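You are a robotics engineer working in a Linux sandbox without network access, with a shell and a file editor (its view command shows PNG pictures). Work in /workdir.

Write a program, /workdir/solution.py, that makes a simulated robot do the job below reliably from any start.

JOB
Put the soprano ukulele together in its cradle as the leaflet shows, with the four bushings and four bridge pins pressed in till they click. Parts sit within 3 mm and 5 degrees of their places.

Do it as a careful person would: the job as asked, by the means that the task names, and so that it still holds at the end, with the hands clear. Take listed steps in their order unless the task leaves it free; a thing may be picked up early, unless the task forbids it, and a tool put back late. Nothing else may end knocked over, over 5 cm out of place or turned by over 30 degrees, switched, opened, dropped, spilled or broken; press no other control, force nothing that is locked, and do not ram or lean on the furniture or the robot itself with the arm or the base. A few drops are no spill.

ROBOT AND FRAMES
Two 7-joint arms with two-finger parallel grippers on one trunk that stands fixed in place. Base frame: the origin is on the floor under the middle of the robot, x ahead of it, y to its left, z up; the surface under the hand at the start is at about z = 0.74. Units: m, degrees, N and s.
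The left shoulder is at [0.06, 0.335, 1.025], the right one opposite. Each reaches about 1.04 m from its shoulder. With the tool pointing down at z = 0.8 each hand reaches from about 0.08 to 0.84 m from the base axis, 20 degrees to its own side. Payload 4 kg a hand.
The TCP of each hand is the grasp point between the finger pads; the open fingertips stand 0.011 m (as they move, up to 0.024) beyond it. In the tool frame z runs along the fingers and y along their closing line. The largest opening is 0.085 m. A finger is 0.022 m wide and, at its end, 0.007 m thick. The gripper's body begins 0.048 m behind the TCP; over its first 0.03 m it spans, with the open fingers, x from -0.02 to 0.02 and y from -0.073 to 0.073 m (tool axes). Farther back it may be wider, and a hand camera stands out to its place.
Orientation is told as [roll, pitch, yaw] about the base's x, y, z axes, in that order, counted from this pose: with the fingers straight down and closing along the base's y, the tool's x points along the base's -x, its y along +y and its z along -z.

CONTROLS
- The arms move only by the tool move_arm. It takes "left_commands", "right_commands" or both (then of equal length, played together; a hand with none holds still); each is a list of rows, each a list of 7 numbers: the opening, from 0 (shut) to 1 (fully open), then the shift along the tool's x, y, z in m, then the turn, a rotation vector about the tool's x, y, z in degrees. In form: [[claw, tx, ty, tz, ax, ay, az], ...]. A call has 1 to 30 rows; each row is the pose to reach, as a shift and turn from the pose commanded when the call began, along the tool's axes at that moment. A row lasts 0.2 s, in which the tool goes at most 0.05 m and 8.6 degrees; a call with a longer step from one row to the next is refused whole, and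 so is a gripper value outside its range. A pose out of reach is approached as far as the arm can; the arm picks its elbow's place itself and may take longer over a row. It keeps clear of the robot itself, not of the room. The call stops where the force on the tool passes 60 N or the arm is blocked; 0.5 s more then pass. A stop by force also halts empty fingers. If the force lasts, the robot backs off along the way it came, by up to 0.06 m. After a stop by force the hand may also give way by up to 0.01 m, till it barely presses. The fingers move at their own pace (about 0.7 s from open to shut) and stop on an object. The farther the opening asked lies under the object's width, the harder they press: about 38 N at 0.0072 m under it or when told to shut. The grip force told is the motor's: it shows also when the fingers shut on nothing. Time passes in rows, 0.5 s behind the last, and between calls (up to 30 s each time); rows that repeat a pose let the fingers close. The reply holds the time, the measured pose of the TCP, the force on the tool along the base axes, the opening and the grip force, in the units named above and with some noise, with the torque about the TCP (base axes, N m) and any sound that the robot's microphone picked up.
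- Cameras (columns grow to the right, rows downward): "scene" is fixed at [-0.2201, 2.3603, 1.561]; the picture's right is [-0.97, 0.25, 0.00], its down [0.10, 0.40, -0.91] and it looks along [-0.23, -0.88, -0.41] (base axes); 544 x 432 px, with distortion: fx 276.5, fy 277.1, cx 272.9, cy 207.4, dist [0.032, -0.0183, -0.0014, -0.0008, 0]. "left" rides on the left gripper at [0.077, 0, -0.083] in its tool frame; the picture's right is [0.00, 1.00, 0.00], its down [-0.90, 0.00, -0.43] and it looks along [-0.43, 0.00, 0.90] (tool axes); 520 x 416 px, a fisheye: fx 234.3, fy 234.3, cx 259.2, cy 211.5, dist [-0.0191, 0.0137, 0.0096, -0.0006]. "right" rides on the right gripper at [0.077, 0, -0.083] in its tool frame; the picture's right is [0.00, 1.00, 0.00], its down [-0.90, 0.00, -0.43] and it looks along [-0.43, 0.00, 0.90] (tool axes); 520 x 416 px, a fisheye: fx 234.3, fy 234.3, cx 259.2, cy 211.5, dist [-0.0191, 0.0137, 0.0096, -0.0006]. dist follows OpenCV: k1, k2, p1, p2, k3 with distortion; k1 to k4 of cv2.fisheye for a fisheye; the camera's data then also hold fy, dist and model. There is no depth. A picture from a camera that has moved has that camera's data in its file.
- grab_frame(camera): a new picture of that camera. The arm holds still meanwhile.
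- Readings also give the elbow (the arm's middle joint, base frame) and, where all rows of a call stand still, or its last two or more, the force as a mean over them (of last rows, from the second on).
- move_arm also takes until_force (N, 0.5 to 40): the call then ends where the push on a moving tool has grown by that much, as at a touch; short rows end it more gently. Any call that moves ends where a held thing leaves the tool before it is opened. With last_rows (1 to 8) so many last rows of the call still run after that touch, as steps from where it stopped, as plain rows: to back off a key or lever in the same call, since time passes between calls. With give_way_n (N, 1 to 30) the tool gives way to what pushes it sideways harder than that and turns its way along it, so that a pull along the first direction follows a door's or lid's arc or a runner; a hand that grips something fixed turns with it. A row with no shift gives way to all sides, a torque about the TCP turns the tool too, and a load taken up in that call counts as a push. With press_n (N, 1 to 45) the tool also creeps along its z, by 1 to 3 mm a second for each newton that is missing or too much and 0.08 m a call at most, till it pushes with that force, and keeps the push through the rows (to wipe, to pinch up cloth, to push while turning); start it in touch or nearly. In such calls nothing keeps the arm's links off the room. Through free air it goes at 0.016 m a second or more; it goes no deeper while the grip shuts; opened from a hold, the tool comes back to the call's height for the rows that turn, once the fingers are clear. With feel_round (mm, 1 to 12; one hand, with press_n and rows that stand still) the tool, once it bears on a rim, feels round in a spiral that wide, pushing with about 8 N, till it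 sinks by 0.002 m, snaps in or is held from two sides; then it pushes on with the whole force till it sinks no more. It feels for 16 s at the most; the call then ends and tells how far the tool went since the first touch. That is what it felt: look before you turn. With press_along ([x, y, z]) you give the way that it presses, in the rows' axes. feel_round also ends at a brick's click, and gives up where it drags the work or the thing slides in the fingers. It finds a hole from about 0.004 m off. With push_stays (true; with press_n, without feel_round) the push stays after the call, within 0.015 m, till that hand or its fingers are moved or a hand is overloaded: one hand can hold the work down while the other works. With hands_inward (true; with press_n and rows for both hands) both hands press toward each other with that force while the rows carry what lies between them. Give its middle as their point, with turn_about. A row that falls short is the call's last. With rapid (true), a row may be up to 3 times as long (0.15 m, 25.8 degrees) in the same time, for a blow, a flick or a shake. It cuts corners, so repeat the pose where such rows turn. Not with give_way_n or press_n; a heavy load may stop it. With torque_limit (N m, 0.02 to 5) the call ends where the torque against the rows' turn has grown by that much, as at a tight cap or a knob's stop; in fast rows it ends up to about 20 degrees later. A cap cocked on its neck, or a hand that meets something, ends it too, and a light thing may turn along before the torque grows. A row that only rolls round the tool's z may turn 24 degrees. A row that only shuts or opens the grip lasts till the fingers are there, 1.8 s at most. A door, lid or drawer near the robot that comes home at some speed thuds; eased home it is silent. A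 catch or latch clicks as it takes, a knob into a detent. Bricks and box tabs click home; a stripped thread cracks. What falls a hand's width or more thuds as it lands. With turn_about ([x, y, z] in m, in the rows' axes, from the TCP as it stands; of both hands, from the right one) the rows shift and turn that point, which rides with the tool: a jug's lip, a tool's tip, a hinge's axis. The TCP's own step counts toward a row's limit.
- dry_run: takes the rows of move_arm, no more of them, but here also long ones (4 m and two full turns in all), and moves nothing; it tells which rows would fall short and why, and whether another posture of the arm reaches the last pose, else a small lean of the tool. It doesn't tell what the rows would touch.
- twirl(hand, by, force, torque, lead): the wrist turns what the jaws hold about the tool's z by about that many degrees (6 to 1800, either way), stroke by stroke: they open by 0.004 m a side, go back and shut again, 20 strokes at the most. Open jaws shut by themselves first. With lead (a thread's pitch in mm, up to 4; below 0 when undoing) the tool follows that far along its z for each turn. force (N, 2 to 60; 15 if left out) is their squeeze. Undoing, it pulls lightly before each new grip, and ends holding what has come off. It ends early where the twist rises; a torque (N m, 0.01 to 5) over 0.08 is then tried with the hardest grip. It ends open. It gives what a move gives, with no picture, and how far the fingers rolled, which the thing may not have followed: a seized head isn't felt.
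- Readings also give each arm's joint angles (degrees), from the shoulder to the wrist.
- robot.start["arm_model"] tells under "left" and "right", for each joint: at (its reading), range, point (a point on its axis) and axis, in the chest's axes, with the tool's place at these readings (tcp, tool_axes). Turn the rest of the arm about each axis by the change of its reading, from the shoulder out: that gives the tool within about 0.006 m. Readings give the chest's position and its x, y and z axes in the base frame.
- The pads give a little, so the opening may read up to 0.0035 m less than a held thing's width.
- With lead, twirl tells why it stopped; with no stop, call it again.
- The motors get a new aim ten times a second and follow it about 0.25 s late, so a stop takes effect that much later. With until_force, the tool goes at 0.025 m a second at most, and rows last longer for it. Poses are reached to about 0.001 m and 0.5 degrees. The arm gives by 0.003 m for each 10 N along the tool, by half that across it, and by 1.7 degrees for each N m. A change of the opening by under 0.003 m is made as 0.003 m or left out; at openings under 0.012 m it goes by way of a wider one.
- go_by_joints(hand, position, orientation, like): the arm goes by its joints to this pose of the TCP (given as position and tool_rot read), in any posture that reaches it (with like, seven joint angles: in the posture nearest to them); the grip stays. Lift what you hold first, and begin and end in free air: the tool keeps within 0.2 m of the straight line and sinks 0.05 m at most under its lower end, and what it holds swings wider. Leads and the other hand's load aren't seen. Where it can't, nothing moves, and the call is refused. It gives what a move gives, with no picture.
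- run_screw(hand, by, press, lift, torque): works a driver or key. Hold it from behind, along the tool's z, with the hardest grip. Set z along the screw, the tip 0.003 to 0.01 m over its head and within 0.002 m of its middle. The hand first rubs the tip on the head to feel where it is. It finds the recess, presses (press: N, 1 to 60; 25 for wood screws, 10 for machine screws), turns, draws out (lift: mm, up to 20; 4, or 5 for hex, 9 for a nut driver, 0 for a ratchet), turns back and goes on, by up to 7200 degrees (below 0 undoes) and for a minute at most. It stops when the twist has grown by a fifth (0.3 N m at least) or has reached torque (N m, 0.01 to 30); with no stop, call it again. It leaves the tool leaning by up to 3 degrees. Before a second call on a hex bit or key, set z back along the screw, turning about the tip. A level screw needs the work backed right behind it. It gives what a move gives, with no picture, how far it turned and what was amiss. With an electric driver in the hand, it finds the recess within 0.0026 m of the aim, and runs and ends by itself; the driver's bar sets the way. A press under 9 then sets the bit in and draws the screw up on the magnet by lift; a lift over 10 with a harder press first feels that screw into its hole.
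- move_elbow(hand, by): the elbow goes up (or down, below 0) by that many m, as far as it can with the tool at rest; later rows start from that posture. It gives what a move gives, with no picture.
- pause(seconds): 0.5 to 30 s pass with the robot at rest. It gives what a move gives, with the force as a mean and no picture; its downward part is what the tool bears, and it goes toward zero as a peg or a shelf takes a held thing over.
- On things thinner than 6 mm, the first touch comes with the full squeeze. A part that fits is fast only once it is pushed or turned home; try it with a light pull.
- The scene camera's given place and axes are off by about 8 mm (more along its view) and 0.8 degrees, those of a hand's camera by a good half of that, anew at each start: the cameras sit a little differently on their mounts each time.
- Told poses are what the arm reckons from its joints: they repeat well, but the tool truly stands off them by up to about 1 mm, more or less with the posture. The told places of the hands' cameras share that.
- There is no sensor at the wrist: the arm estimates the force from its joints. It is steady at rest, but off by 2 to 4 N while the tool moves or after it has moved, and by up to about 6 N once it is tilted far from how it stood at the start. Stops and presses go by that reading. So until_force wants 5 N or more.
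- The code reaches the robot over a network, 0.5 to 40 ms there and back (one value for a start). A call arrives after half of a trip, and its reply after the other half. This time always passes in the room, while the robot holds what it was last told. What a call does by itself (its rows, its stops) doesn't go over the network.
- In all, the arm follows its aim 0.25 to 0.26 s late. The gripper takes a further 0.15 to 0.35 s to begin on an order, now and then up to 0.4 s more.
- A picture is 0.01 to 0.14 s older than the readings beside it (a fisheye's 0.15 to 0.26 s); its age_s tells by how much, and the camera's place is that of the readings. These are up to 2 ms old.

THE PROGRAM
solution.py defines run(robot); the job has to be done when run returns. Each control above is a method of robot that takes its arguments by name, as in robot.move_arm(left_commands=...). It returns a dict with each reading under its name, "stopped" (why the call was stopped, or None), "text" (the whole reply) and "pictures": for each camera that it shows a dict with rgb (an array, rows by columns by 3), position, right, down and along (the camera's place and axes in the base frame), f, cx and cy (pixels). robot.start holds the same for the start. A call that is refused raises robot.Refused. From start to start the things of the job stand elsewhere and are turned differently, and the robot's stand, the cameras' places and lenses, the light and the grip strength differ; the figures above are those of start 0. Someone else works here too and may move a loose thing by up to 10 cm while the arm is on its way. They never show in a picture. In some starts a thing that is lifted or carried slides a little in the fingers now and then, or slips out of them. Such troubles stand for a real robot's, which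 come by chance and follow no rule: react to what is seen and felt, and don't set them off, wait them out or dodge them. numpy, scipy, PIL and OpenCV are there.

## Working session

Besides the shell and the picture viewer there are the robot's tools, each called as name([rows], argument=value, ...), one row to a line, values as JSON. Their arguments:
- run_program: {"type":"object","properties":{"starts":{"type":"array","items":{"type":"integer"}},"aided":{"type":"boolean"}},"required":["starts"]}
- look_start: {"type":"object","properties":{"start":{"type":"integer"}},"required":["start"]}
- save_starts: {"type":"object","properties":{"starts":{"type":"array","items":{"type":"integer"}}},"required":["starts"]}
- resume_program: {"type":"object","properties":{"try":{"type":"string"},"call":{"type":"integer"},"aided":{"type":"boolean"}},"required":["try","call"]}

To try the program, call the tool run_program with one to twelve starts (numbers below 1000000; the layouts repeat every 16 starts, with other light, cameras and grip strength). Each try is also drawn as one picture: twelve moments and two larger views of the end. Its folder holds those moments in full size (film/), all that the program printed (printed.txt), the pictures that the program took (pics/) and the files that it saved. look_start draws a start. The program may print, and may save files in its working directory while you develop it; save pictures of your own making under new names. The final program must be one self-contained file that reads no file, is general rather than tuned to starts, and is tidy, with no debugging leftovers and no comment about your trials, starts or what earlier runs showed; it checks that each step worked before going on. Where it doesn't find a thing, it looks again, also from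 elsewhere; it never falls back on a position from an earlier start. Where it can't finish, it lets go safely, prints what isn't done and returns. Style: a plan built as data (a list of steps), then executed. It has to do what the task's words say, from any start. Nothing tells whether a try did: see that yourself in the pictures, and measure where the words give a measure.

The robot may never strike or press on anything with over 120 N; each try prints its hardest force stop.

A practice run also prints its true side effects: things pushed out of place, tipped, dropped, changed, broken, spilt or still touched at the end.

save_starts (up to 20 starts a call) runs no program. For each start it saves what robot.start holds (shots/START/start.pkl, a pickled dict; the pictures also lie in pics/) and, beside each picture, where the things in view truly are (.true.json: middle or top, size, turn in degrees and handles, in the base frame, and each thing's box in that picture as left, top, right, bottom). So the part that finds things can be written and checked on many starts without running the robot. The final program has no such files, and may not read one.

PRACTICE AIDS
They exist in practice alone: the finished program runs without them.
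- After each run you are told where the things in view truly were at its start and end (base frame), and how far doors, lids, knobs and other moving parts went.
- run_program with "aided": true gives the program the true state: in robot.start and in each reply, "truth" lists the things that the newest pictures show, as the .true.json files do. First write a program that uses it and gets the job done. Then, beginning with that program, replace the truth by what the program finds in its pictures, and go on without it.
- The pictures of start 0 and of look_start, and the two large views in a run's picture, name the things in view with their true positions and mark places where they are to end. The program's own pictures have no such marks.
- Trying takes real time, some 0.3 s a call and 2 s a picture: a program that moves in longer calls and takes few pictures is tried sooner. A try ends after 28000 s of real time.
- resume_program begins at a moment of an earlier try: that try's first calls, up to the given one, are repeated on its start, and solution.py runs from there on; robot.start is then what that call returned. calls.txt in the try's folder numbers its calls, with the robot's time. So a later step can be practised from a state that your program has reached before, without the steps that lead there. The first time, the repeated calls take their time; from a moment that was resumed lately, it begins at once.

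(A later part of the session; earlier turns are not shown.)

```bash
cd /workdir; cat src/60_work.py | sed -n 1,420p
```

```text
# ---------------------------------------------------------------- taking and fitting parts

@dataclass(eq=False)
class Joint:
    """A place that a part goes to."""
    name: str
    kind: Kind
    base: Kind
    landmarks: Shape        # what shows of the base when the part's turn comes
    seat: np.ndarray        # the part's pose in the base's frame
    entry: float            # how high over its seat the part meets its guides
    guided: float           # under this height its guides have surely taken it
    drop: float = np.inf    # so they have if it gets this far under the highest rim that it has rested on
    release: float = -2.0   # how far down the fingers take it
    push_at: float = 0.0    # the y on the part at which it is pressed home
    clicks: bool = False    # whether it has to be pressed in till it clicks
    part: Part = None


# Where each hand turns parts over: x, y, z in the body's frame, and the yaw of the tool.
STAGES = {"left": (0, 138, 0, 90), "right": (0, -198.5, 5, 180)}

PITCHES = (0, 30, -25, 48, 65)      # of the tool, for getting at a part beside something

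# part: its pose, spun to suit the grip; proper: whether it can be fitted or turned over with that grip;
# way: how it is dragged, if the fingers are only set on it
Grip = namedtuple("Grip", "tool width opening part proper way", defaults=(False, None))


def upright_grip(kind, place):
    x, y, z, yaw = kind.grip
    return above(place @ turn(X, -kind.tip), x, y, z + fingertip(kind.width), yaw)


def reachable_grip(hand, kind, place):
    """The tool's pose for taking a part, leaned as far as needed; its higher pad still reaches the usual depth."""
    upright = upright_grip(kind, place)
    tool = hand.leaning(upright, Z * fingertip(kind.width))
    pitch, roll = abs((inv(upright) @ tool)[2, :2])
    return pose((kind.width / 2 * roll - 11 * pitch) * upright[:3, 2]) @ tool


def proper_grips(hand, part):
    """The grips with which a part can be fitted or turned over, the handiest first."""
    kind = part.kind
    spins = [0] if kind.tip else range(0, 360, kind.period or 30)
    level = part.pose if kind.period or kind.tip else part.pose @ turn(Z, -heading(part.pose[:, 0]))
    places = sorted((level @ turn(Z, spin) for spin in spins), key=lambda T: -upright_grip(kind, T)[0, 0])
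    return [Grip(reachable_grip(hand, kind, place @ slide @ slide), kind.width, kind.width + play, place, True)
            for place in places for slide in (kind.slides if kind.long else [shift()]) for play in (12, 6)]


def pitched(frame, point, pitch, opening):
    """The tool pitched over, with the lowest edge of its fingertips at a point of a level frame."""
    return above(frame, *point) @ turn(Y, pitch) @ shift(9 * np.sign(pitch), 0, -fingertip(opening))


def round_about(part, step):
    """Level frames at a part's middle, one for every so many degrees: (degrees off its axes, frame, its bulk there)."""
    for yaw in range(0, 360, step):
        frame = pose(part.middle) @ turn(Z, heading(part.pose[:, 0]) + yaw)
        yield min(yaw % 90, -yaw % 90), frame, apply(inv(frame) @ part.pose, part.kind.shape.bulk)


def rough_grips(part):
    """Grips that only serve to get a part away from something, the firmest first."""
    grips = []
    for pitch, (skew, frame, bulk) in product(PITCHES, round_about(part, 90 if part.kind.period else 15)):
        end = max(bulk[:, 0].max() + (-4 if pitch else 6), 1)
        for x in np.linspace(-end, end, 3 + 2 * int(end / 10) + 4 * (pitch == 0)):
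            near = bulk[abs(bulk[:, 0] - x) < 11]
            low, high = near.min(0), near.max(0)
            width, depth = high[1] - low[1], max(low[2] + (1.5 if pitch else 0.5), high[2] - 12)
            if width < 75:
                tool = pitched(frame, (x, (low[1] + high[1]) / 2, depth), pitch, width)
                grips.append((abs(pitch) / 40 + skew / 45 + 1.6 * (x / end) ** 2, Grip(tool, width, width + 6, part.pose)))
    return [grip for _, grip in sorted(grips, key=lambda item: item[0])]


def drags(part, relief):
    """Ways to draw a part out of a corner with the shut fingertips set on it, those toward the most room first."""
    bulk, shares = apply(part.pose, part.kind.shape.bulk), np.linspace(0, 1, 6)[:, None]
    surroundings = Plot(pose(part.middle), (-40, 40), (-40, 40), 4).points
    ways = [way for way in (30 * frame[:3, 0] for _, frame, _ in round_about(part, 15))
            if (relief.gap(bulk + (shares * way)[:, None]) > min(relief.gap(bulk), 0) - 1.5).all()]
    for way in sorted(ways, key=lambda way: relief.under(surroundings + way).mean())[:6]:
        for pitch, (_, frame, points) in product(PITCHES, round_about(part, 30)):
            end = points[:, 0].max() + (-3 if pitch else 5)
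            for x in (0, -end, end):
                near = points[abs(points[:, 0] - x) < (4 if pitch else 11)]
                tool = pitched(frame, (x, near[:, 1].mean(), near[:, 2].max() + 1.5 * bool(pitch)), pitch, 0)
                if all(relief.leaves_room(pose(step) @ tool, 0) for step in shares * way):
                    yield Grip(tool, 0, 0, part.pose, way=way)


def squared(kind, held):
    """A part's pose in the tool's frame once the pads have centred it and squared it up; a broad one keeps its list."""
    tip = shift(z=fingertip(kind.width))
    upright = upright_grip(kind, np.eye(4)) @ tip
    kept = (1, 0, 1, kind.width > 20, 1, 0)
    return tip @ inv(upright @ nudge(as_six(inv(upright) @ inv(held) @ tip) * kept))


def slid(hand):
    """How much deeper than usual a held pin sits between the fingers."""
    return hand.held[0, 3] - PINS.grip[1] if hand.load.kind is PINS else 0


def levelled(part):
    """A part's pose were it turned about its middle to lie flat."""
    kind, flat = part.kind, turn(Z, heading(part.pose[:, 0]))
    lyings = [flat @ turn(X, tip) for tip in kind.lyings]
    lying = min(lyings, key=lambda T: gap_between(T, part.pose)[1])
    return pose(part.middle) @ lying @ pose(-kind.shape.middle)


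def place_anew(part, views):
    """Finds a part in some close pictures; unless they clearly say otherwise, it is taken to lie flat."""
    kind, flat = part.kind, levelled(part)
    spread = [3, 3, kind.height_doubt if len(views) > 1 else 0.4, 0.3, 0.3, 5]
    seen = best_fit(views, kind.shape, flat, kind.slides, spread)
    if part.sureness < 1 and kind.period and (len(views) > 1 or kind.long):
        free = best_fit(views, kind.shape, part.pose, kind.slides[:3], [3, 3, 2, 5, 5, 5])
        note("free", kind.name, free, flat)
        if free.score > seen.score + 0.07:
            seen = free
    note("examine", kind.name, seen, part.pose)
    if seen.scores[0] < 0.8 * kind.least or seen.scores[-1] < 0.5 * kind.least:
        raise Doubtful("it is not where it was seen")
    part.pose = seen.pose


def recognise(part, views):
    """Decides from some close pictures which way up and which way round a part lies."""
    def merit(seen, form):
        if form.telltale:
            return seen.score + fit(views, form.telltale, seen.pose, [0] * 6, (2,)).score - 0.3
        return seen.score + form.odds

    fits = [(fit(views, form.shape, part.pose @ turn(Z, spin), [1, 1, 0.4, 0.3, 0.3, 3], (3, 2, 2)), form)
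            for form in part.kind.forms for spin in ((0, 180) if form.period == 360 else (0,))
            if abs(form.shape.middle[2] - part.kind.shape.middle[2]) < 0.1]
    note("recognise", [(part.kind.forms.index(form), round(seen.score, 2), round(merit(seen, form), 2)) for seen, form in fits])
    seen, part.kind = max(fits, key=lambda item: merit(*item) + 0.05 * (gap_between(item[0].pose, part.pose)[1] < 90))
    part.pose = seen.pose


def misfit(part, seat):
    """How far a part is from a pose: across and up in millimetres, and in degrees."""
    off = inv(seat) @ part.pose
    way = apply(off, part.kind.shape.middle) - part.kind.shape.middle
    period = part.kind.period
    spin = (roll_of(off) + period / 2) % period - period / 2 if period else 0
    return norm(way[:2]), way[2], np.hypot(angle_between(off[:3, 2], Z), spin)


class Work(Bench):
    """The assembly, one part at a time."""

    def __init__(self, robot):
        super().__init__(robot)
        self.body = None
        self.done = []                  # the joints that have their parts
        self.failed = []                # poses of the tool at which a grip came to nothing

    def base_of(self, joint):
        if self.body is None:
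            self.body = Part(BODIES, self.board, fitted=True)
        return next(part for part in [self.body] + self.parts if part.kind is joint.base)

    def seat_of(self, joint):
        return self.base_of(joint).pose @ joint.seat

    def choose_grip(self, hand, part):
        """The handiest grip that has room and has not failed; if it can be helped, one that keeps the part in sight."""
        relief = self.relief(without=part)

        def failures(grip):
            return sum(np.less(gap_between(grip.tool, tool), (6, 25)).all() for tool in self.failed)

        def options():
            for grips in (proper_grips(hand, part), rough_grips(part)):
                roomy = [grip for grip in grips if relief.leaves_room(grip.tool, grip.opening)]
                yield from sorted(roomy, key=lambda g: not relief.in_sight((g.tool @ hand.mount)[:3, 3], part.middle))
            yield from drags(part, relief)

        for allowed in range(3):
            for grip in options():
                if failures(grip) == allowed and (grip.proper or hand.arm.reaches(grip.tool)):
                    return grip
        raise Doubtful("there is no room for the fingers beside it")

    def awkwardness(self, hand, part):
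        try:
            return 0 if self.choose_grip(hand, part).proper else 1
        except Trouble:
            return 2

    def examine(self, hand, part):
        """Looks at a loose part from straight above and from just short of taking it; returns the grip for it."""
        kind, views = part.kind, []
        for back, up in [(60, 35)] if kind is PINS else [(60, 35), (0, 16)]:
            grip = self.choose_grip(hand, part)
            spot = hand.in_reach(shift(z=up) @ grip.tool @ shift(x=-back), 719)
            while not self.relief().leaves_room(shift(z=-6) @ spot, grip.opening):
                spot = hand.in_reach(shift(z=4) @ spot, 719)
            with self.trying(grip):
                if back:
                    hand.travel(spot, self.height(CLEAR), grip.opening)
                else:
                    self.go(hand, spot, grip.opening)
            views += witnesses([hand.look()], part.middle, self.relief(without=part))
            if views:
                if kind is PINS:
                    self.notice_pins(views[0], part.middle)
                place_anew(part, views)
        if part.sureness < 1 and views and len(kind.forms) > 1:
            recognise(part, views)
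        return self.choose_grip(hand, part)

    @contextmanager
    def trying(self, grip):
        """Remembers a grip if what is done for it goes wrong."""
        try:
            yield
        except Trouble:
            self.failed.append(grip.tool)
            raise

    def feel_floor(self, hand, grip):
        """Lowers the open fingers onto what a thin part lies on; returns the grip for that height."""
        growth = fingertip(grip.width) - fingertip(grip.opening)
        rise = shift(z=hand.feel(shift(z=-2 - growth) @ grip.tool) - 1.3)
        if rise[2, 3] > 3.5:
            raise Lost("something is in the way of the fingers")
        note("floor", rise[2, 3], hand.force)
        hand.move(rise @ grip.tool)
        return grip._replace(tool=rise @ grip.tool, part=rise @ grip.part)

    def take(self, hand, part, grip):
        """Grips a part and lifts it off."""
        kind = part.kind
        with self.trying(grip):
            self.go(hand, hand.in_reach(shift(z=14) @ grip.tool, 719), grip.opening)
            if grip.way is not None:
                self.drag(hand, grip)
            if kind.thin:
                grip = self.feel_floor(hand, grip)
            elif hand.lower(grip.tool, 8, pace=4) > 2:
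                raise Lost("something is in the way of the fingers")
            hand.fingers(0)
            note("grip", hand.gap, hand.tool[2, 3] - grip.tool[2, 3], grip.proper, as_six(inv(self.board) @ grip.tool @ DOWN))
            hand.least_gap = 0.45 * kind.width if grip.proper else 1.3
            if hand.gap < hand.least_gap:
                raise Lost("the fingers closed on nothing")
            if grip.proper and abs(hand.gap - kind.width) > 0.3 + kind.width / 4:
                raise Doubtful("what the fingers closed on is not as wide as it")
        part.pose, held = grip.part, inv(hand.tool) @ grip.part
        hand.load, hand.held = part, squared(kind, held) if grip.proper else held
        hand.rise(12, pace=4, until_force=12)
        if hand.reply["stopped"]:
            hand.move(grip.tool)
            hand.fingers(grip.opening)
            raise Lost("it does not come away")

    def drag(self, hand, grip):
        """Sets the shut fingertips on a part and draws it along."""
        high = hand.feel(shift(z=-4) @ grip.tool)
        hand.move(shift(z=-1.5) @ hand.tool, gain=0)
        note("drag", high - 4, hand.force, grip.way, as_six(inv(self.board) @ grip.tool @ DOWN))
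        hand.move(pose(grip.way) @ hand.aim, pace=4, until_force=15, gain=0)
        note("dragged", hand.force, as_six(inv(self.board) @ hand.tool @ DOWN))
        raise Lost("it had to be drawn out of a corner")

    def glide(self, hand, target):
        """Goes to over a pose of the tool, keeping low over all that is on the way."""
        relief, points = self.relief(without=hand.load), hand_underside(max(hand.gap, hand.opening))
        if hand.load:
            points = np.vstack([points, apply(hand.held, hand.load.kind.shape.bulk)])
        path = [hand.aim] + hand.way_to(target, pace=25)
        needs = [max(T[2, 3], T[2, 3] + 10 - min(relief.gap(apply(V, points)) for V in np.linspace(T, U, 4)))
                 if relief.covers(T[:3, 3]) else max(T[2, 3], self.height(CLEAR))
                 for T, U in zip(path, path[1:] + path[-1:])]
        rows = np.arange(len(path))
        heights = (needs - 25 * np.maximum(abs(rows - rows[:, None] + 0.5) - 1.5, 0)).max(1)
        path = [hand.in_reach(at_height(T, height), 719) for T, height in zip(path, heights)]
        hand.follow(hand.way_to(path[0]) + path[1:])

    def go(self, hand, target, opening=0):
        """Takes a hand and its load to a pose of the tool; a long part is turned only once it is there."""
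        hand.opening = opening
        if hand.load and hand.load.kind.long and gap_between(hand.tool, target)[1] > 30:
            self.glide(hand, pose(target[:3, 3], hand.tool[:3, :3]))
        if norm((target - hand.aim)[:2, 3]) > 3 or gap_between(hand.aim, target)[1] > 3:
            self.glide(hand, target)
        hand.travel(target, hand.aim[2, 3])

    def lay_aside(self, hand, keep_clear=()):
        """Lays the held part on the nearest free stretch of the workboard or the table."""
        part = hand.load
        here = levelled(replace(part, pose=hand.tool @ hand.held)) @ inv(hand.held)
        relief = Relief(self.board, [p for p in self.parts if p is not part] + list(keep_clear))
        corners = apply(here @ hand.held, part.kind.shape.corners) - here[:3, 3]
        patch = Plot(np.eye(4), *zip(corners.min(0)[:2] - 30, corners.max(0)[:2] + 30), 3).points
        spots = Plot(self.board, (-230, 130), (-420, 400), 10).points.reshape(-1, 3)
        for spot in spots[np.argsort(norm(spots - here[:3, 3]))]:
            floor = relief.under(patch + spot)
            target = at_height(pose(spot, here[:3, :3]), floor.max() - corners[:, 2].min())
            if np.ptp(floor) < 1 and floor.max() < self.height(BOARD + 1) and relief.leaves_room(shift(z=2) @ target, 85):
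                break
        self.go(hand, shift(z=10) @ target)
        hand.lower(shift(z=-3) @ target, 6, pace=2)
        part.pose = hand.tool @ hand.held
        hand.fingers(hand.gap + 10)
        hand.rise(25)

    def turn_over(self, hand):
        """Sets the held part down on top of the instrument, a quarter turn nearer to upright."""
        part, stage = hand.load, apply(self.board, STAGES[hand.side][:3])
        tool = above(self.board, 0, 0, 0, STAGES[hand.side][3]) @ turn(Y, 82)
        corners = apply(tool @ hand.held, part.kind.shape.corners)
        tool = pose(stage - np.r_[corners.mean(0)[:2], corners[:, 2].min()]) @ tool
        self.go(hand, self.upright(shift(z=10) @ tool))
        hand.move(shift(z=10) @ tool)
        high = hand.lower(shift(z=-5) @ tool, 6)
        note("set down", high - 5, hand.force, hand.elbow, hand.joints)
        part.kind = part.kind.righted
        part.pose = pose(stage) @ turn(Z, heading((tool @ hand.held)[:, 0])) @ part.kind.lying(0)
        hand.fingers(hand.gap + 8)
        hand.rise(30)
        hand.move(self.upright(hand.tool))

    def measure_hold(self, hand, taken, views):
        """Finds in some pictures how a part sits in the fingers."""
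        kind = hand.load.kind
        pivot = shift(z=fingertip(kind.width))
        starts = kind.slides[:3] if kind.long else [shift(x) for x in (0, 3, -3, 6, -6)]
        spread = [1, 0.3, 0.4, 1, 2, 1] if kind.period == 360 else [1, 0, 0.3, 0, 0.5, 0]
        if kind is PINS:
            pivot, starts, spread = pose(taken[:3, 3]), [turn(X, tip) for tip in (5, 0, 10)], [1.5, 0.2, 0.15, 0, 4, 1]
        seen = best_fit([view.riding() for view in views], kind.in_hand or kind.shape, taken, starts, spread,
                        (4, 3, 2, 2), pivot)
        note("hold", kind.name, seen._replace(pose=hand.tool @ seen.pose), hand.tool @ taken, hand.tool @ pivot)
        hand.held = seen.pose if seen.score > 0.25 else taken

    def bare(self, part, views):
        """Some pictures, less the parts that have been fitted on top of one."""
        later = [other for other in self.parts if other.fitted and other.pose[2, 3] > part.pose[2, 3] + 2]
        return [view.behind([s for other in later for s in other.kind.shape.solids_at(other.pose)]) for view in views]

    def measure_base(self, joint, views, covered=False):
        """Finds anew where a joint's base lies, and tells whether it showed; what has been fitted moves with it."""
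        base = self.base_of(joint)
        level = self.height(sum(done.seat[2, 3] for done in self.done if done.part is base))
        guess = shift(*base.pose[:2, 3], base.pose[2, 3] if covered else level) @ turn(Z, heading(base.pose[:, 0]))
        seen = fit(self.bare(base, views), joint.landmarks, guess, [1.5, 1.5, 0.1 if covered else 0.7, 0.1, 0.1, 0.5])
        note("base", joint.base.name, seen, guess, self.seat_of(joint))
        if seen.score < 0.3:
            return False
        base.pose = seen.pose
        for done in self.done:
            if done.base is joint.base is not BODIES:
                done.part.pose = self.seat_of(done)
        return True

    def tool_at(self, hand, joint, height):
        """The tool's pose when the held part is at a height over its seat."""
        return self.seat_of(joint) @ shift(z=height) @ inv(hand.held)

    def line_up(self, hand, joint, taken):
        """Brings the held part just over its place, and measures both until the pictures ask for no more change."""
        kind, views = joint.kind, []
        if kind is PINS:
            lookouts = [self.tool_at(hand, joint, joint.entry + 10) @ shift(0, y, z) for y, z in ((30, -82), (-30, -76))]
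        else:
            lookouts = [self.tool_at(hand, joint, joint.entry + 22) @ (shift(y=45) if kind.long else shift(x=-60))]
        if hand.tool[2, 2] < -0.7:
            self.go(hand, self.upright(lookouts[0]) if kind is PINS else lookouts[0])
        for lookout in lookouts:
            if max(gap_between(hand.aim, lookout)) > 3:
                hand.move(lookout, settle=3)
            views.append(hand.look())
        self.measure_hold(hand, taken, views)
        if kind is PINS and (not -3 < slid(hand) < 1.6 or self.tool_at(hand, joint, 0)[2, 2] > 0.1):
            raise Trouble("it has slid in the fingers")
        hand.move(self.tool_at(hand, joint, joint.entry + 16))
        for _ in range(3):
            hand.poise(self.tool_at(hand, joint, joint.entry + (9 if kind is PINS else 6)), pace=4, until_force=8)
            entry, latest = self.tool_at(hand, joint, joint.entry), hand.look()
            if kind is not PINS:        # a pin's point does not show against the bridge
                self.measure_hold(hand, taken, [latest])
            if not self.measure_base(joint, [view.behind(kind.shape.solids_at(view.tool @ hand.held))
                                             for view in views + [latest]]):
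                raise Trouble(f"the {joint.base.name} is not where it was")
            if max(gap_between(entry, self.tool_at(hand, joint, joint.entry))) < 2.5:
                return

    def insert(self, hand, joint):
        """Lines the held part up with its place, tries lightly here and there till it goes in, and lets it go."""
        taken, hand.clicked = hand.held, False
        for offsets in joint.kind.tries:
            self.line_up(hand, joint, taken)
            release, rim = joint.release + slid(hand), 0
            for x, y, spin in offsets:
                seated = self.seat_of(joint) @ shift(x, y) @ turn(Z, spin) @ inv(hand.held)
                hand.poise(shift(z=joint.entry + 2) @ seated, pace=4)
                note("poised", as_six(inv(shift(z=joint.entry + 2) @ seated) @ hand.tool), hand.elbow)
                high = hand.lower(shift(z=release) @ seated, 6) + release
                note("lowered", x, y, spin, high, hand.force, as_six(inv(seated) @ hand.tool))
                if joint.clicks and release + 1.2 < high < joint.entry - 2:
                    high = hand.lower(at_height(hand.tool, seated[2, 3] + release), 9) + release
                    note("again", high, hand.force, as_six(inv(seated) @ hand.tool))
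                rim = max(rim, min(high, joint.entry + 1))
                if high < max(joint.guided, rim - joint.drop):
                    if joint.kind is PINS:      # the fingers have to open above its neighbour
                        hand.move(at_height(hand.tool, seated[2, 3] + release + 3.3), pace=4)
                        note("raised", hand.tool[2, 3] - seated[2, 3])
                    joint.part, hand.load.pose = hand.load, hand.tool @ hand.held
```

```bash
cd /workdir; cat src/60_work.py | sed -n 420,620p; cat src/90_run.py
```

```text
                    joint.part, hand.load.pose = hand.load, hand.tool @ hand.held
                    hand.fingers(joint.kind.width + 7)
                    hand.rise(22)
                    return
                hand.move(at_height(hand.aim, seated[2, 3] + joint.entry + 3), pace=4, settle=0, until_force=8)
        raise Trouble("it does not go in")

    def upright(self, tool):
        """A pose that is pitched over, pitched back till the tool points down, a little higher."""
        return shift(z=25) @ pose(tool[:3, 3]) @ turn(Z, heading(tool[:3, 1]) - 90) @ DOWN

    def over_seat(self, joint, z):
        """The tool pointing down at a height over the spot at which a part is pressed."""
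        frame = self.base_of(joint).pose @ pose(joint.seat[:3, 3])
        return above(frame, 0, joint.push_at, z, joint.kind.grip[3])

    def touch(self, hand, joint):
        """Sets the fingertips on a part, close astride a tuner's post; returns their pose were it home."""
        opening = 6 if joint.kind is BUSHINGS else 0
        home = self.over_seat(joint, (3.7 if joint.kind is PINS else 0) + fingertip(opening))
        home = hand.leaning(home, Z * fingertip(opening), 712)
        hand.travel(shift(z=20) @ home, hand.tool[2, 3], 2 * opening)
        if opening:
            hand.lower(shift(z=3.5) @ home, 6, pace=4)
            hand.fingers(opening)
            note("astride", hand.tool[2, 3] - home[2, 3], hand.gap, hand.force, hand.reply[hand.side + "_grip_force"])
        hand.lower(shift(z=-4.5) @ home, 6, pace=2)
        note("touch", hand.tool[2, 3] - home[2, 3], hand.gap, hand.force)
        if hand.tool[2, 3] < home[2, 3] - 2.3:
            raise Lost("it is not in its place")
        return home

    def press(self, hand, home, forces):
        """Presses on what the fingers touch, ever harder until it clicks; tells whether it did."""
        for force in forces:
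            high = hand.lower(shift(z=-20) @ home, force, pace=1) - 20
            note("pushed", force, high, hand.gap, hand.force, hand.reply[hand.side + "_grip_force"], hand.clicked)
            hand.move(hand.tool)
            if hand.clicked:
                break
        if hand.opening:
            hand.fingers(20)
        hand.rise(22)
        return hand.clicked

    def look_at_place(self, hand, joint):
        """Two pictures of a part's place, from which its base is measured anew."""
        views = []
        for back in (0, 60):
            spot = hand.in_reach(self.over_seat(joint, 45) @ shift(x=-back), 712)
            hand.travel(spot, spot[2, 3], 70)
            views.append(hand.look())
        self.measure_base(joint, [view.behind(joint.kind.shape.solids_at(joint.part.pose)) for view in views],
                          joint.kind is not PINS)
        return views

    def inspect(self, joint, views):
        """Finds a part at its place in some pictures; returns its misfit."""
        kind, seat, views = joint.kind, self.seat_of(joint), self.bare(joint.part, views)
        seen = fit(views, kind.shape, seat, [1.5, 1.5, 3, 2, 2, 2])
        note("inspect", kind.name, seen, seat)
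        if any(fit([view], kind.shape, seen.pose, [0.5, 0.5, 0, 0, 0, 0], NEAR).score < 0.5 * kind.least for view in views):
            raise Lost("it does not show in its place")
        joint.part.pose = seen.pose
        return misfit(joint.part, seat)

    def settle_in(self, hand, joint):
        """Checks a part that was let go in its place, and presses it down if it stands proud."""
        for force in (14, 25, None):
            across, up, angle = self.inspect(joint, self.look_at_place(hand, joint))
            note("misfit", across, up, angle)
            if across < 2 and abs(up) < (1.5 if force == 14 else 2.7) and angle < 3:
                return
            if force is None or across > 3.5 or angle > 15:
                raise Trouble("it does not sit in its place")
            self.press(hand, self.touch(hand, joint), [force])

    def click_in(self, hand, joint):
        """Presses a part that was let go in its place until it clicks."""
        if joint.kind is PINS:
            hand.move(self.upright(hand.tool))
        for _ in range(3):
            self.look_at_place(hand, joint)
            if self.press(hand, self.touch(hand, joint), (26, 33, 40)):
                return
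        raise Stuck("it does not click")

    def fetch(self, hand, part):
        """Takes a part so that it can be fitted; if need be, it is first moved to a free place and set upright."""
        for _ in range(7):
            grip = self.examine(hand, part)
            self.take(hand, part, grip)
            if not grip.proper:
                self.lay_aside(hand)
            elif part.kind.righted:
                self.turn_over(hand)
            else:
                return
        raise Trouble("it cannot be got at")

    def let_go(self, hand):
        """Leaves a hand empty, pointing down and clear of the work."""
        if not hand.load:
            hand.fingers(hand.gap + 6)
        hand.rise(25)
        if hand.tool[2, 2] > -0.7:
            hand.move(self.upright(hand.tool))
        if hand.load:
            self.lay_aside(hand)

    def recover(self, hand, part, trouble):
        """Empties the hand after a mishap with a part, and looks for the part if it is gone."""
        if isinstance(trouble, Stuck):
            raise trouble
        print(f"The {part.kind.name}: {trouble}.")
        note("TROUBLE", as_six(inv(self.board) @ hand.tool))
        point = hand.tool[:3, 3]
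        try:
            self.let_go(hand)
        except Lost as slip:
            return self.recover(hand, part, slip)
        if isinstance(trouble, Doubtful):
            self.doubts.append(part)
            point = part.middle
        if isinstance(trouble, Lost):
            self.parts.remove(part)
            self.search_near(part.kind, point)

    def assemble(self, joint):
        """Fits a part, starting anew whenever something goes wrong."""
        for _ in range(10):
            self.locate(joint.kind)
            hand = self.take_hand(joint.kind.side)
            part = min(self.loose(joint.kind),
                       key=lambda part: (part is not joint.part, part.sureness < 0.25, self.awkwardness(hand, part)))
            try:
                self.fetch(hand, part)
                self.insert(hand, joint)
                (self.click_in if joint.clicks else self.settle_in)(hand, joint)
            except Trouble as trouble:
                self.recover(hand, part, trouble)
            else:
                part.pose, part.fitted = self.seat_of(joint), True
                self.done.append(joint)
                return
        raise Trouble("it went wrong every time")

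    def make_way(self, joint):
        """Moves the pins that could not be got at once the part of a joint is in its place."""
        fitted = Part(joint.kind, self.seat_of(joint))
        for _ in range(6):
            pins = [pin for pin in self.loose(PINS) if (abs(apply(inv(fitted.pose), pin.middle)[:2] + (0, 145)) < (60, 155)).all()]
            if not pins:
                return
            hand = self.take_hand(PINS.side)
            try:
                self.take(hand, pins[0], self.examine(hand, pins[0]))
                self.lay_aside(hand, [fitted])
            except Trouble as trouble:
                self.recover(hand, pins[0], trouble)

    def sits(self, joint, views):
        """Whether some pictures show a part within the bounds of its place."""
        try:
            across, up, angle = self.inspect(joint, views)
        except Lost:
            return False
        note("misfit", across, up, angle)
        return np.hypot(across, up) < 3 and angle < 5

    def check(self, *joints):
        """Looks whether some parts that lie close together still sit in their places, and mends what it can."""
        hand = self.take_hand(joints[0].kind.side)
        hand.rise(30)
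        views = self.look_at_place(hand, joints[0])
        for joint in [joint for joint in joints if not self.sits(joint, views)]:
            try:
                self.settle_in(hand, joint)
            except Trouble as trouble:
                if joint.kind not in (NUTS, SADDLES):
                    raise Stuck(f"{joint.name} has left its place") from None
                self.done.remove(joint)
                joint.part.fitted = False
                self.recover(hand, joint.part, trouble)
                self.assemble(joint)

    def stand_clear(self):
        """Empties both hands and takes them away from the work."""
        for hand in self.hands.values() if self.board is not None else ():
            self.let_go(hand)
            self.park(hand)


# ---------------------------------------------------------------- the plan

def make_plan():
    """The steps in the leaflet's order, each as (what it achieves, action, arguments)."""
    joints = [
        Joint("the neck", NECKS, BODIES, BODY, shift(0, -73.2, 0), entry=39, guided=12, push_at=-12),
        Joint("the fretboard", FRETBOARDS, NECKS, NECK, shift(0, -171.6, 5), entry=5.6, guided=4.5, push_at=112),
        Joint("the nut", NUTS, NECKS, HEAD, shift(0, -175.05, 7.4), entry=8.6, guided=2.3, drop=5.5),
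        *[Joint(f"bushing {n}", BUSHINGS, NECKS, HEAD, shift(x, y, 3.5), entry=15, guided=11, release=1.8, clicks=True)
          for n, (x, y) in enumerate(POSTS, 1)],
        Joint("the bridge", BRIDGES, BODIES, BODY, shift(0, 107, 8), entry=6, guided=2.5),
        Joint("the saddle", SADDLES, BRIDGES, BRIDGE, shift(0, -6.95, 4.5), entry=5.5, guided=2.5),
        *[Joint(f"pin {n}", PINS, BRIDGES, BRIDGE, shift(x, 5, 4.9) @ turn(Z, 5), entry=16.3, guided=9.2, release=7,
                clicks=True) for n, x in enumerate(STRINGS[::-1], 1)],
    ]
    return [
        ("find the body", Work.find_body),
        ("tune the left camera", Work.tune_camera, "left"),
        ("look over the left half of the bench", Work.survey, "left"),
        ("tune the right camera", Work.tune_camera, "right"),
        ("look over the right half of the bench", Work.survey, "right"),
        ("find the parts", Work.take_stock),
        ("make way for the neck", Work.make_way, joints[0]),
        *[(f"fit {joint.name}", Work.assemble, joint) for joint in joints],
        ("check the nut and the fretboard", Work.check, joints[2], joints[1]),
        ("check the bridge and the saddle", Work.check, joints[7], joints[8]),
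        ("take the hands away", Work.stand_clear),
    ]


def attempt(work, what, action, *arguments):
    """Carries out a step, once more if there is hope; tells whether it worked."""
    for _ in range(2):
        try:
            action(work, *arguments)
            return True
        except Exception as trouble:
            print(f"Could not {what}: {trouble}.")
            with suppress(Trouble):
                work.stand_clear()
            if isinstance(trouble, Stuck):
                break
    return False


def run(robot):
    work, plan = Work(robot), make_plan()
    for number, step in enumerate(plan):
        if not attempt(work, *step):
            print("Not done:", "; ".join(what for what, *_ in plan[number:]))
            return
    print("The ukulele is put together.")
```

```bash
cd /workdir; cat src/50_bench.py src/40_hand.py
```

```text
# ---------------------------------------------------------------- the bench and the cameras

CLEAR = 55.0                    # an empty hand passes over everything with its TCP this high
SPRUCE = np.array([163, 134, 84])


def above(frame, x, y, z, yaw=0.0):
    """The tool pointing down at a point of a frame; at yaw 0 its camera is on the -x side."""
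    return frame @ shift(x, y, z) @ turn(Z, yaw) @ DOWN


class Bench:
    """The two hands and what they know of the work."""

    def __init__(self, robot):
        self.hands = {side: Hand(robot, side) for side in ("left", "right")}
        self.board = None               # the frame of the body as it was found in its cradle
        self.parts, self.views = [], []
        self.doubts = []                # parts that did not show where they were thought to be

    def height(self, z):
        return self.board[2, 3] + z

    def relief(self, without=None, zone=WORKSPACE):
        return Relief(self.board, [part for part in self.parts if part is not without], zone)

    @property
    def decoys(self):
        """What has been taken for a part more than once, and was none."""
        return [a for a, b in combinations(self.doubts, 2) if a.overlaps(b)]

    def loose(self, kind):
        return [part for part in self.parts if part.kind.name == kind.name and not part.fitted]

    def missing(self, kind):
        return max(kind.count - sum(part.kind.name == kind.name for part in self.parts), 0)

    def park(self, hand):
        side = 1 if hand.side == "left" else -1
        spot = shift(400, side * 480, self.height(200)) @ turn(Z, side * 45) @ DOWN
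        if gap_between(hand.tool, spot)[0] > 20:
            hand.travel(spot, self.height(120))

    def take_hand(self, side):
        """One hand, with the other out of its way."""
        for other in self.hands.values():
            if other.side != side:
                self.park(other)
        return self.hands[side]

    def find_body(self):
        top = 740 - TABLE
        score, body = max((spot_body(hand.first_view, top) for hand in self.hands.values()), key=lambda f: f[0])
        for hand in self.hands.values():
            if score < 0.6:
                hand.move(shift(550, 150 * np.sign(hand.tool[1, 3]), 1080) @ DOWN)
                score, body = spot_body(hand.look(), top)
        if score < 0.6:
            raise Trouble("the body is not in sight")
        self.board = body

    def tune_camera(self, side):
        """Learns how a camera sits on its hand and how it renders colours, from a touch and views of the body."""
        hand = self.take_hand(side)
        sign = 1 if side == "left" else -1
        on_top = hand.in_reach(above(self.board, -30, sign * 40, fingertip(0), sign * 45), 712)
        hand.travel(shift(z=25) @ on_top, self.height(CLEAR), 0)
        top = self.height(hand.feel(shift(z=-15) @ on_top) - 15) - hand.offset[2]
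        note("top", top, hand.force)
        readings, views = [], []
        for x, y, z, yaw, lean in ((50, 0, 90, 0, 0), (0, 50, 70, 90, 0), (0, 20, 110, 90, 20), (-40, 0, 70, 180, 0)):
            spot = above(self.board, x, sign * (y + 40), z, sign * yaw) @ turn(Y, lean)
            hand.travel(hand.in_reach(spot), self.height(CLEAR), 85)
            readings.append(hand.tool)
            views.append(hand.look())
        hand.learn_told_mount(readings, views)
        self.board = at_height(self.board, top + hand.offset[2])

        colours, seen = views[0].colours(Plot(self.board, (-45, 45), (40, 100), 3).points)
        hand.balance = hand.balance * SPRUCE / np.median(colours[seen], 0)
        fingers = [(view, finger_shape(view.gap), lambda x: inv(hand.mount @ nudge(x)) @ DOWN) for view in views]
        x, _ = refine(fingers, [4, 4, 2, 0, 0, 0], (16, 12, 8, 5, 3))
        hand.mount = hand.mount @ nudge(x)

        body = spot_body(views[0], self.height(0), self.board)[1]
        marks = [(view, BODY, lambda x, tool=view.tool: inv(tool @ hand.mount @ nudge(x)) @ body @ nudge(x[6:]))
                 for view in views]
        x, counts = refine(marks + fingers, [5, 5, 5, 0.6, 0.6, 0.6, 5, 5, 0, 0, 0, 3], (10, 8, 6, 4, 3, 2, 2))
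        seen, fitting = np.sum(counts, 0)
        note("tuned", fitting / seen, x, counts)
        if fitting < 0.6 * seen:
            raise Trouble(f"the {side} camera's views of the body do not agree")
        hand.mount, self.board = hand.mount @ nudge(x), body @ nudge(x[6:])

    def look_from(self, hand, spots):
        """Pictures with the tool over some points of the workboard, each given with a yaw, or as near as it gets."""
        views = []
        for x, y, z, yaw in spots:
            with suppress(Short):
                hand.travel(hand.in_reach(above(self.board, x, y, z, yaw)), self.height(max(z, CLEAR)), 85)
            views.append(hand.look())
        return views

    def survey(self, side, aside=0, zone=WORKSPACE):
        """Takes pictures of one hand's half of a zone."""
        near, far, end, outward = (110, 330, 520, 40) if side == "left" else (-140, -400, -520, -40)
        spots = [(50, near, 180), (50, far, 180), (-40, far, 0), (-40, near, 0)]
        if zone is TABLETOP:
            spots += [(-220, near, 0), (-220, far, 0), (-120, end, outward), (20, end, outward)]
        self.views += self.look_from(self.take_hand(side), [(x - aside, y + aside, 110, yaw) for x, y, yaw in spots])

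    def take_stock(self):
        """Finds the parts in the pictures of the surveys."""
        for kind in KINDS:
            self.parts += in_holders(self.views, kind, self.relief())
        for kind in KINDS:
            if self.missing(kind):
                self.parts += lying_about(self.views, kind, self.missing(kind), self.relief())
        self.views = []

    def search_near(self, kind, point):
        """Looks for a part round a point, from two sides and, unless it shows plainly, from farther round."""
        x, y, _ = apply(inv(self.board), point)
        hand, views = self.take_hand(kind.side), []
        for spots in ([(-40, -25, 180), (40, 25, 0)], [(0, 130, 0), (0, -130, 0)]):
            views += self.look_from(hand, [(min(x + dx, 80 if yaw else 190), y + dy, 70, yaw) for dx, dy, yaw in spots])
            found = lying_about(views, kind, 1, self.relief(), self.decoys, point, 220)
            if found and found[0].sureness > 0.4:
                break
        self.parts += found

    def notice_pins(self, view, point):
        """Finds anew, in a picture from close by, the pins that lie round a point."""
        near = [pin for pin in self.loose(PINS) if norm(pin.middle - point) < 50]
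        relief = Relief(self.board, [part for part in self.parts if part not in near])
        for found in lying_about([view], PINS, 3, relief, centre=point, reach=50):
            known = min(near, key=lambda pin: norm(pin.middle - found.middle), default=None)
            if known and norm(known.middle - found.middle) < 10:
                near.remove(known)
                known.pose, known.sureness = found.pose, found.sureness
            elif found.sureness > 0.4:
                self.parts.append(found)

    def locate(self, kind):
        """Makes sure that a loose part of a kind is known; one that can roll is looked for all over the table."""
        zone = WORKSPACE if kind.period else TABLETOP
        for aside in (0, 60, -50):
            for side in sorted(self.hands, key=lambda side: side != kind.side):
                if not self.loose(kind):
                    self.survey(side, aside, zone)
                    self.parts += lying_about(self.views, kind, self.missing(kind), self.relief(zone=zone), self.decoys)
                    self.views = []
            if self.loose(kind):
                return
            self.doubts = []
        raise Trouble(f"no {kind.name} is in sight")


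# ---------------------------------------------------------------- arms and hands

class Trouble(Exception):
    """A step did not work out."""


class Short(Trouble):
    """A hand did not get where it was sent."""


class Lost(Trouble):
    """A part is not where it was thought to be."""


class Doubtful(Lost):
    """What was taken for a part may be none."""


class Stuck(Trouble):
    """A part is in its place, but will not go home."""


def hand_underside(opening):
    """Points, in the tool's frame, on those faces of the hand that look toward its fingertips."""
    tip, half = fingertip(opening), opening / 2
    faces = [(-12, 12, half, half + 8.5, tip), (-10, 10, half, half + 15, tip - 5), (-12, 12, half, half + 21, tip - 14),
             (-13, 13, half, half + 25, tip - 24), (-15, 15, 0, half + 29, tip - 34), (-20, 20, 0, half + 37, tip - 44),
             (-21, 21, 0, 74, -48), (0, 102, 0, 26, -58), (-62, 0, 0, 40, -78)]
    return np.array([(x, side * y, z) for x0, x1, y0, y1, z in faces for side in (-1, 1)
                     for x in np.linspace(x0, x1, 9) for y in np.linspace(y0, y1, 7)])


class Arm:
    """The joints of one arm, for choosing postures that are far from their limits."""

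    EASY = np.array([-10, 55, -35, 70, 30, 65, 0])
    SCALE = np.array([120, 120, 50, 200, 80, 200, 500])
    LOW = np.array([-110, 0, -110, 24, -120, 22, -155])
    HIGH = np.array([90, 95, 60, 130, 120, 102, 155])

    def __init__(self, model, chest):
        self.at, self.range = np.array(model["at"]), np.array(model["range"])
        self.points = np.array(model["point"]) * 1000 + chest
        self.axes = unit(np.array(model["axis"]))
        self.tool = pose(np.array(model["tcp"]) * 1000 + chest,
                         Rotation.from_matrix(np.array(model["tool_axes"]).T).as_matrix())
        self.shoulder = self.points[1]
        self.wrist = apply(inv(self.tool), self.points[5])
        self.hand_sense = np.sign(self.axes[6] @ self.tool[:3, 2])

    def forward(self, joints):
        T = np.eye(4)
        for point, axis, angle in zip(self.points, self.axes, joints - self.at):
            step = turn(axis, angle)
            step[:3, 3] = point - step[:3, :3] @ point
            T = T @ step
        return T @ self.tool

    def stretch(self, tool):
        """How far the wrist is from the shoulder."""
        return norm(apply(tool, self.wrist) - self.shoulder)

    def reaches(self, tool):
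        """Whether it gets to a pose of the tool in a posture that is not too awkward."""
        return self.stretch(tool) < 716 and self.posture(tool)[1] < 5

    def posture(self, tool, seeds=None):
        """The easiest joint angles for a pose of the tool, and how awkward they are."""
        def strain(joints):
            miss = as_six(inv(tool) @ self.forward(joints))
            beyond = np.maximum(self.LOW - joints, 0) + np.maximum(joints - self.HIGH, 0)
            return np.r_[miss[:3], 3 * miss[3:], (joints - self.EASY) / self.SCALE, beyond / 8]

        if seeds is None:
            seeds = [np.r_[self.EASY[:6], roll] for roll in (-120, 0, 120)]
        low, high = self.range[:, 0] + 3, self.range[:, 1] - 3
        best = min((optimize.least_squares(strain, np.clip(seed, low + 1, high - 1), bounds=(low, high),
                                           ftol=1e-3, max_nfev=40) for seed in seeds), key=lambda r: r.cost)
        return best.x, 2 * best.cost


class Hand:
    """One arm with its gripper and camera."""

    def __init__(self, robot, side):
        self.robot, self.side = robot, side
        start = robot.start
        self.arm = Arm(start["arm_model"][side], np.array(start["chest position"]) * 1000)
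        self.offset = np.zeros(3)       # from the arm's readings to the places told for its camera
        self.balance = np.ones(3)
        self.clicked = False
        self.load = self.held = None    # the part that it holds, and that part's pose in the tool's frame
        self.least_gap = 0.0            # a narrower gap means that it has lost the part
        self.read(start)
        self.aim, self.opening = self.tool, min(self.gap, 85)
        self.first_view = View(start["pictures"][side], self)
        self.told_mount = inv(self.tool) @ self.first_view.told
        self.mount = self.told_mount

    def read(self, reply):
        rotation = Rotation.from_euler("xyz", reply[f"{self.side}_tool_rot"], degrees=True).as_matrix()
        self.tool = pose(np.array(reply[f"{self.side}_position"]) * 1000 + self.offset, rotation) @ DOWN
        self.gap = reply[f"{self.side}_finger_gap"] * 1000
        self.force = np.array(reply[f"{self.side}_ft_force"])
        self.joints = np.array(reply[f"{self.side}_joint angles"])
        self.elbow = reply[f"{self.side}_elbow"][2] * 1000
        self.reply = reply
        self.clicked |= bool(re.search(r"heard:.*(snap|click)", reply.get("text", "")))
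        return reply

    def order(self, control, **arguments):
        try:
            return self.read(control(**arguments))
        except self.robot.Refused as refusal:
            raise Trouble(f"the robot refused a move ({refusal})") from None

    def look(self):
        view = View(self.robot.grab_frame(camera=self.side)["pictures"][self.side], self)
        self.tool = view.tool
        return view

    def learn_told_mount(self, readings, views):
        """Finds how the places told for the camera follow from the arm's readings."""
        terms = np.vstack([np.c_[T[:3, :3], np.eye(3)] for T in readings] + [0.05 * np.eye(6)[3:]])
        gaps = np.concatenate([view.told[:3, 3] - T[:3, 3] for T, view in zip(readings, views)] + [np.zeros(3)])
        answer = np.linalg.lstsq(terms, gaps, rcond=None)[0]
        turns = Rotation.from_matrix([(inv(T) @ view.told)[:3, :3] for T, view in zip(readings, views)])
        self.told_mount = self.mount = pose(answer[:3], turns.mean().as_matrix())
        self.offset, self.aim = self.offset + answer[3:], pose(answer[3:]) @ self.aim
        self.tool = views[-1].tool

    def play(self, path, gain=0.4, **options):
        """Runs rows through some poses, and keeps track of the pose that the arm now aims at.

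        gain says how far to go by the readings for that; it is 0 if the tool may end up resting on something.
        """
        rows = [[self.opening / 85, *(as_six(inv(self.aim) @ T) * [0.001, 0.001, 0.001, 1, 1, 1]).tolist()]
                for T in path]
        reply = self.order(self.robot.move_arm, **{f"{self.side}_commands": rows}, **options)
        sinking, self.aim = path[-1][2, 3] < self.aim[2, 3] + 2, path[-1]
        if reply["stopped"]:
            self.aim = self.tool
        elif gain and norm(self.force) < 10:
            off = as_six(inv(self.aim) @ self.tool)
            self.aim = self.aim @ nudge(off * (1.0 if norm(off[:3]) > 0.9 or norm(off[3:]) > 1 else gain))
        if self.load and (self.gap < self.least_gap or "left the tool" in str(reply["stopped"])):
            self.load = None
            raise Lost("it slipped out of the fingers")
        if sinking and "leant on" in reply["text"]:
            raise Trouble(f"the {self.side} arm touches something")
        return reply

    def follow(self, path, **options):
        """Goes through some poses, until it is stopped or falls short."""
        for first in range(0, len(path), 30):
            rows = path[first:first + 30]
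            reply = self.play(rows, **options)
            distance, angle = gap_between(self.tool, rows[-1])
            if reply["stopped"] or distance > 12 or angle > 1.5:
                break

    def way_to(self, target, pace=35.0, swing=7.0):
        """Poses along the straight way to a pose, so many millimetres and degrees apart.

        It rolls the way round that the last joint allows.
        """
        way = inv(self.aim) @ target
        roll = roll_of(way)
        tilt = as_six(way @ turn(Z, -roll))
        if abs(roll) > 90 or abs(roll) > 10 and abs(self.joints[6] + self.arm.hand_sense * roll) > 110:
            wanted = self.arm.hand_sense * (self.arm.posture(target)[0][6] - self.joints[6])
            roll += 360.0 * round((wanted - roll) / 360)
        count = int(np.ceil(max(norm(tilt[:3]) / pace, np.hypot(norm(tilt[3:]), roll) / swing, 1e-3)))
        return [self.aim @ nudge(tilt * k / count) @ turn(Z, roll * k / count) for k in range(1, count + 1)]

    def move(self, target, opening=None, pace=35.0, settle=1, **options):
        """Goes straight to a pose, and stays there for some rows to settle."""
        if opening is not None:
            self.opening = opening
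        self.follow(self.way_to(target, pace) + [target] * settle, **options)

    def poise(self, target, **options):
        """Goes to a pose as exactly as it can, with the elbow well above the bench."""
        self.move(target, settle=2, **options)
        if self.elbow < self.arm.shoulder[2] - 60:
            self.order(self.robot.move_elbow, hand=self.side, by=0.1)
            note("elbow", self.elbow, self.joints, as_six(inv(target) @ self.tool))
        for _ in range(3):
            if gap_between(self.tool, target)[0] > 0.35 and not self.reply["stopped"]:
                self.play([target] * 2, gain=0.7)

    def travel(self, target, height, opening=None):
        """Goes up to a height, over to a pose and down to it."""
        if self.tool[2, 3] < height - 3:
            self.move(self.in_reach(at_height(self.aim, height), 719), settle=0)
        over = self.in_reach(at_height(target, max(height, target[2, 3])), 719)
        if max(gap_between(self.aim, over)) > 3:
            self.move(over, opening, settle=0)
        if gap_between(self.tool, over)[1] > 3 and not self.reply["stopped"]:
            note("JUMP", self.joints, gap_between(self.tool, over))
            self.rise(70)
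            self.jump(self.in_reach(shift(z=70) @ over))
        self.move(target, opening, pace=20, settle=3)
        if gap_between(self.tool, target)[0] > 5 or gap_between(self.tool, target)[1] > 3:
            raise Short(f"the {self.side} hand did not get where it was sent")

    def jump(self, target, joints=None):
        """Goes by its joints to a pose, in an easy posture."""
        if joints is None:
            joints = self.arm.posture(target)[0]
        angles = Rotation.from_matrix((target @ DOWN)[:3, :3]).as_euler("xyz", degrees=True)
        self.order(self.robot.go_by_joints, hand=self.side, orientation=angles.tolist(), like=joints.tolist(),
                   position=((target[:3, 3] - self.offset) / 1000).tolist())
        self.aim = self.tool

    def fingers(self, opening):
        self.opening, self.load = min(opening, 85), None
        self.play([self.aim] * 2)

    def lower(self, target, force=7.0, pace=1.5, **options):
        """Goes to a pose until it meets some force, and tells how far above the pose it stands."""
        self.move(target, pace=pace, until_force=force, **options)
        return self.tool[2, 3] - target[2, 3]

    def feel(self, target):
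        """Sets the fingertips lightly on what lies a little above a pose, and tells how far above it they stand."""
        self.lower(target, 6, pace=3, gain=0)
        for _ in range(8):
            if self.lower(shift(z=-3) @ self.tool, 6, pace=1, gain=0) > 1.7 or self.tool[2, 3] < target[2, 3] - 2:
                break
        return self.tool[2, 3] - target[2, 3]

    def rise(self, distance, pace=20.0, **options):
        self.move(self.in_reach(shift(z=distance) @ self.tool, 719), pace=pace, **options)

    def in_reach(self, tool, stretch=700):
        """The pose, drawn level toward the shoulder as far as needed."""
        while self.arm.stretch(tool) > stretch:
            tool = pose(5 * unit((self.arm.shoulder - apply(tool, self.arm.wrist)) * (1, 1, 0))) @ tool
        return tool

    def leaning(self, tool, pivot, stretch=716, pitching=6):
        """The pose, leaned about a point of the tool as far as needed to reach it, mostly by pitching."""
        def leaned(angles):
            return tool @ about(pivot, nudge(np.r_[0, 0, 0, angles, 0]))

        angles = np.zeros(2)
        while self.arm.stretch(leaned(angles)) > stretch and norm(angles) < 40:
            slope = np.array([self.arm.stretch(leaned(angles + d)) - self.arm.stretch(leaned(angles))
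                              for d in 0.1 * np.eye(2)])
            angles -= 0.25 * unit(slope * (1, pitching))
        return leaned(angles)
```

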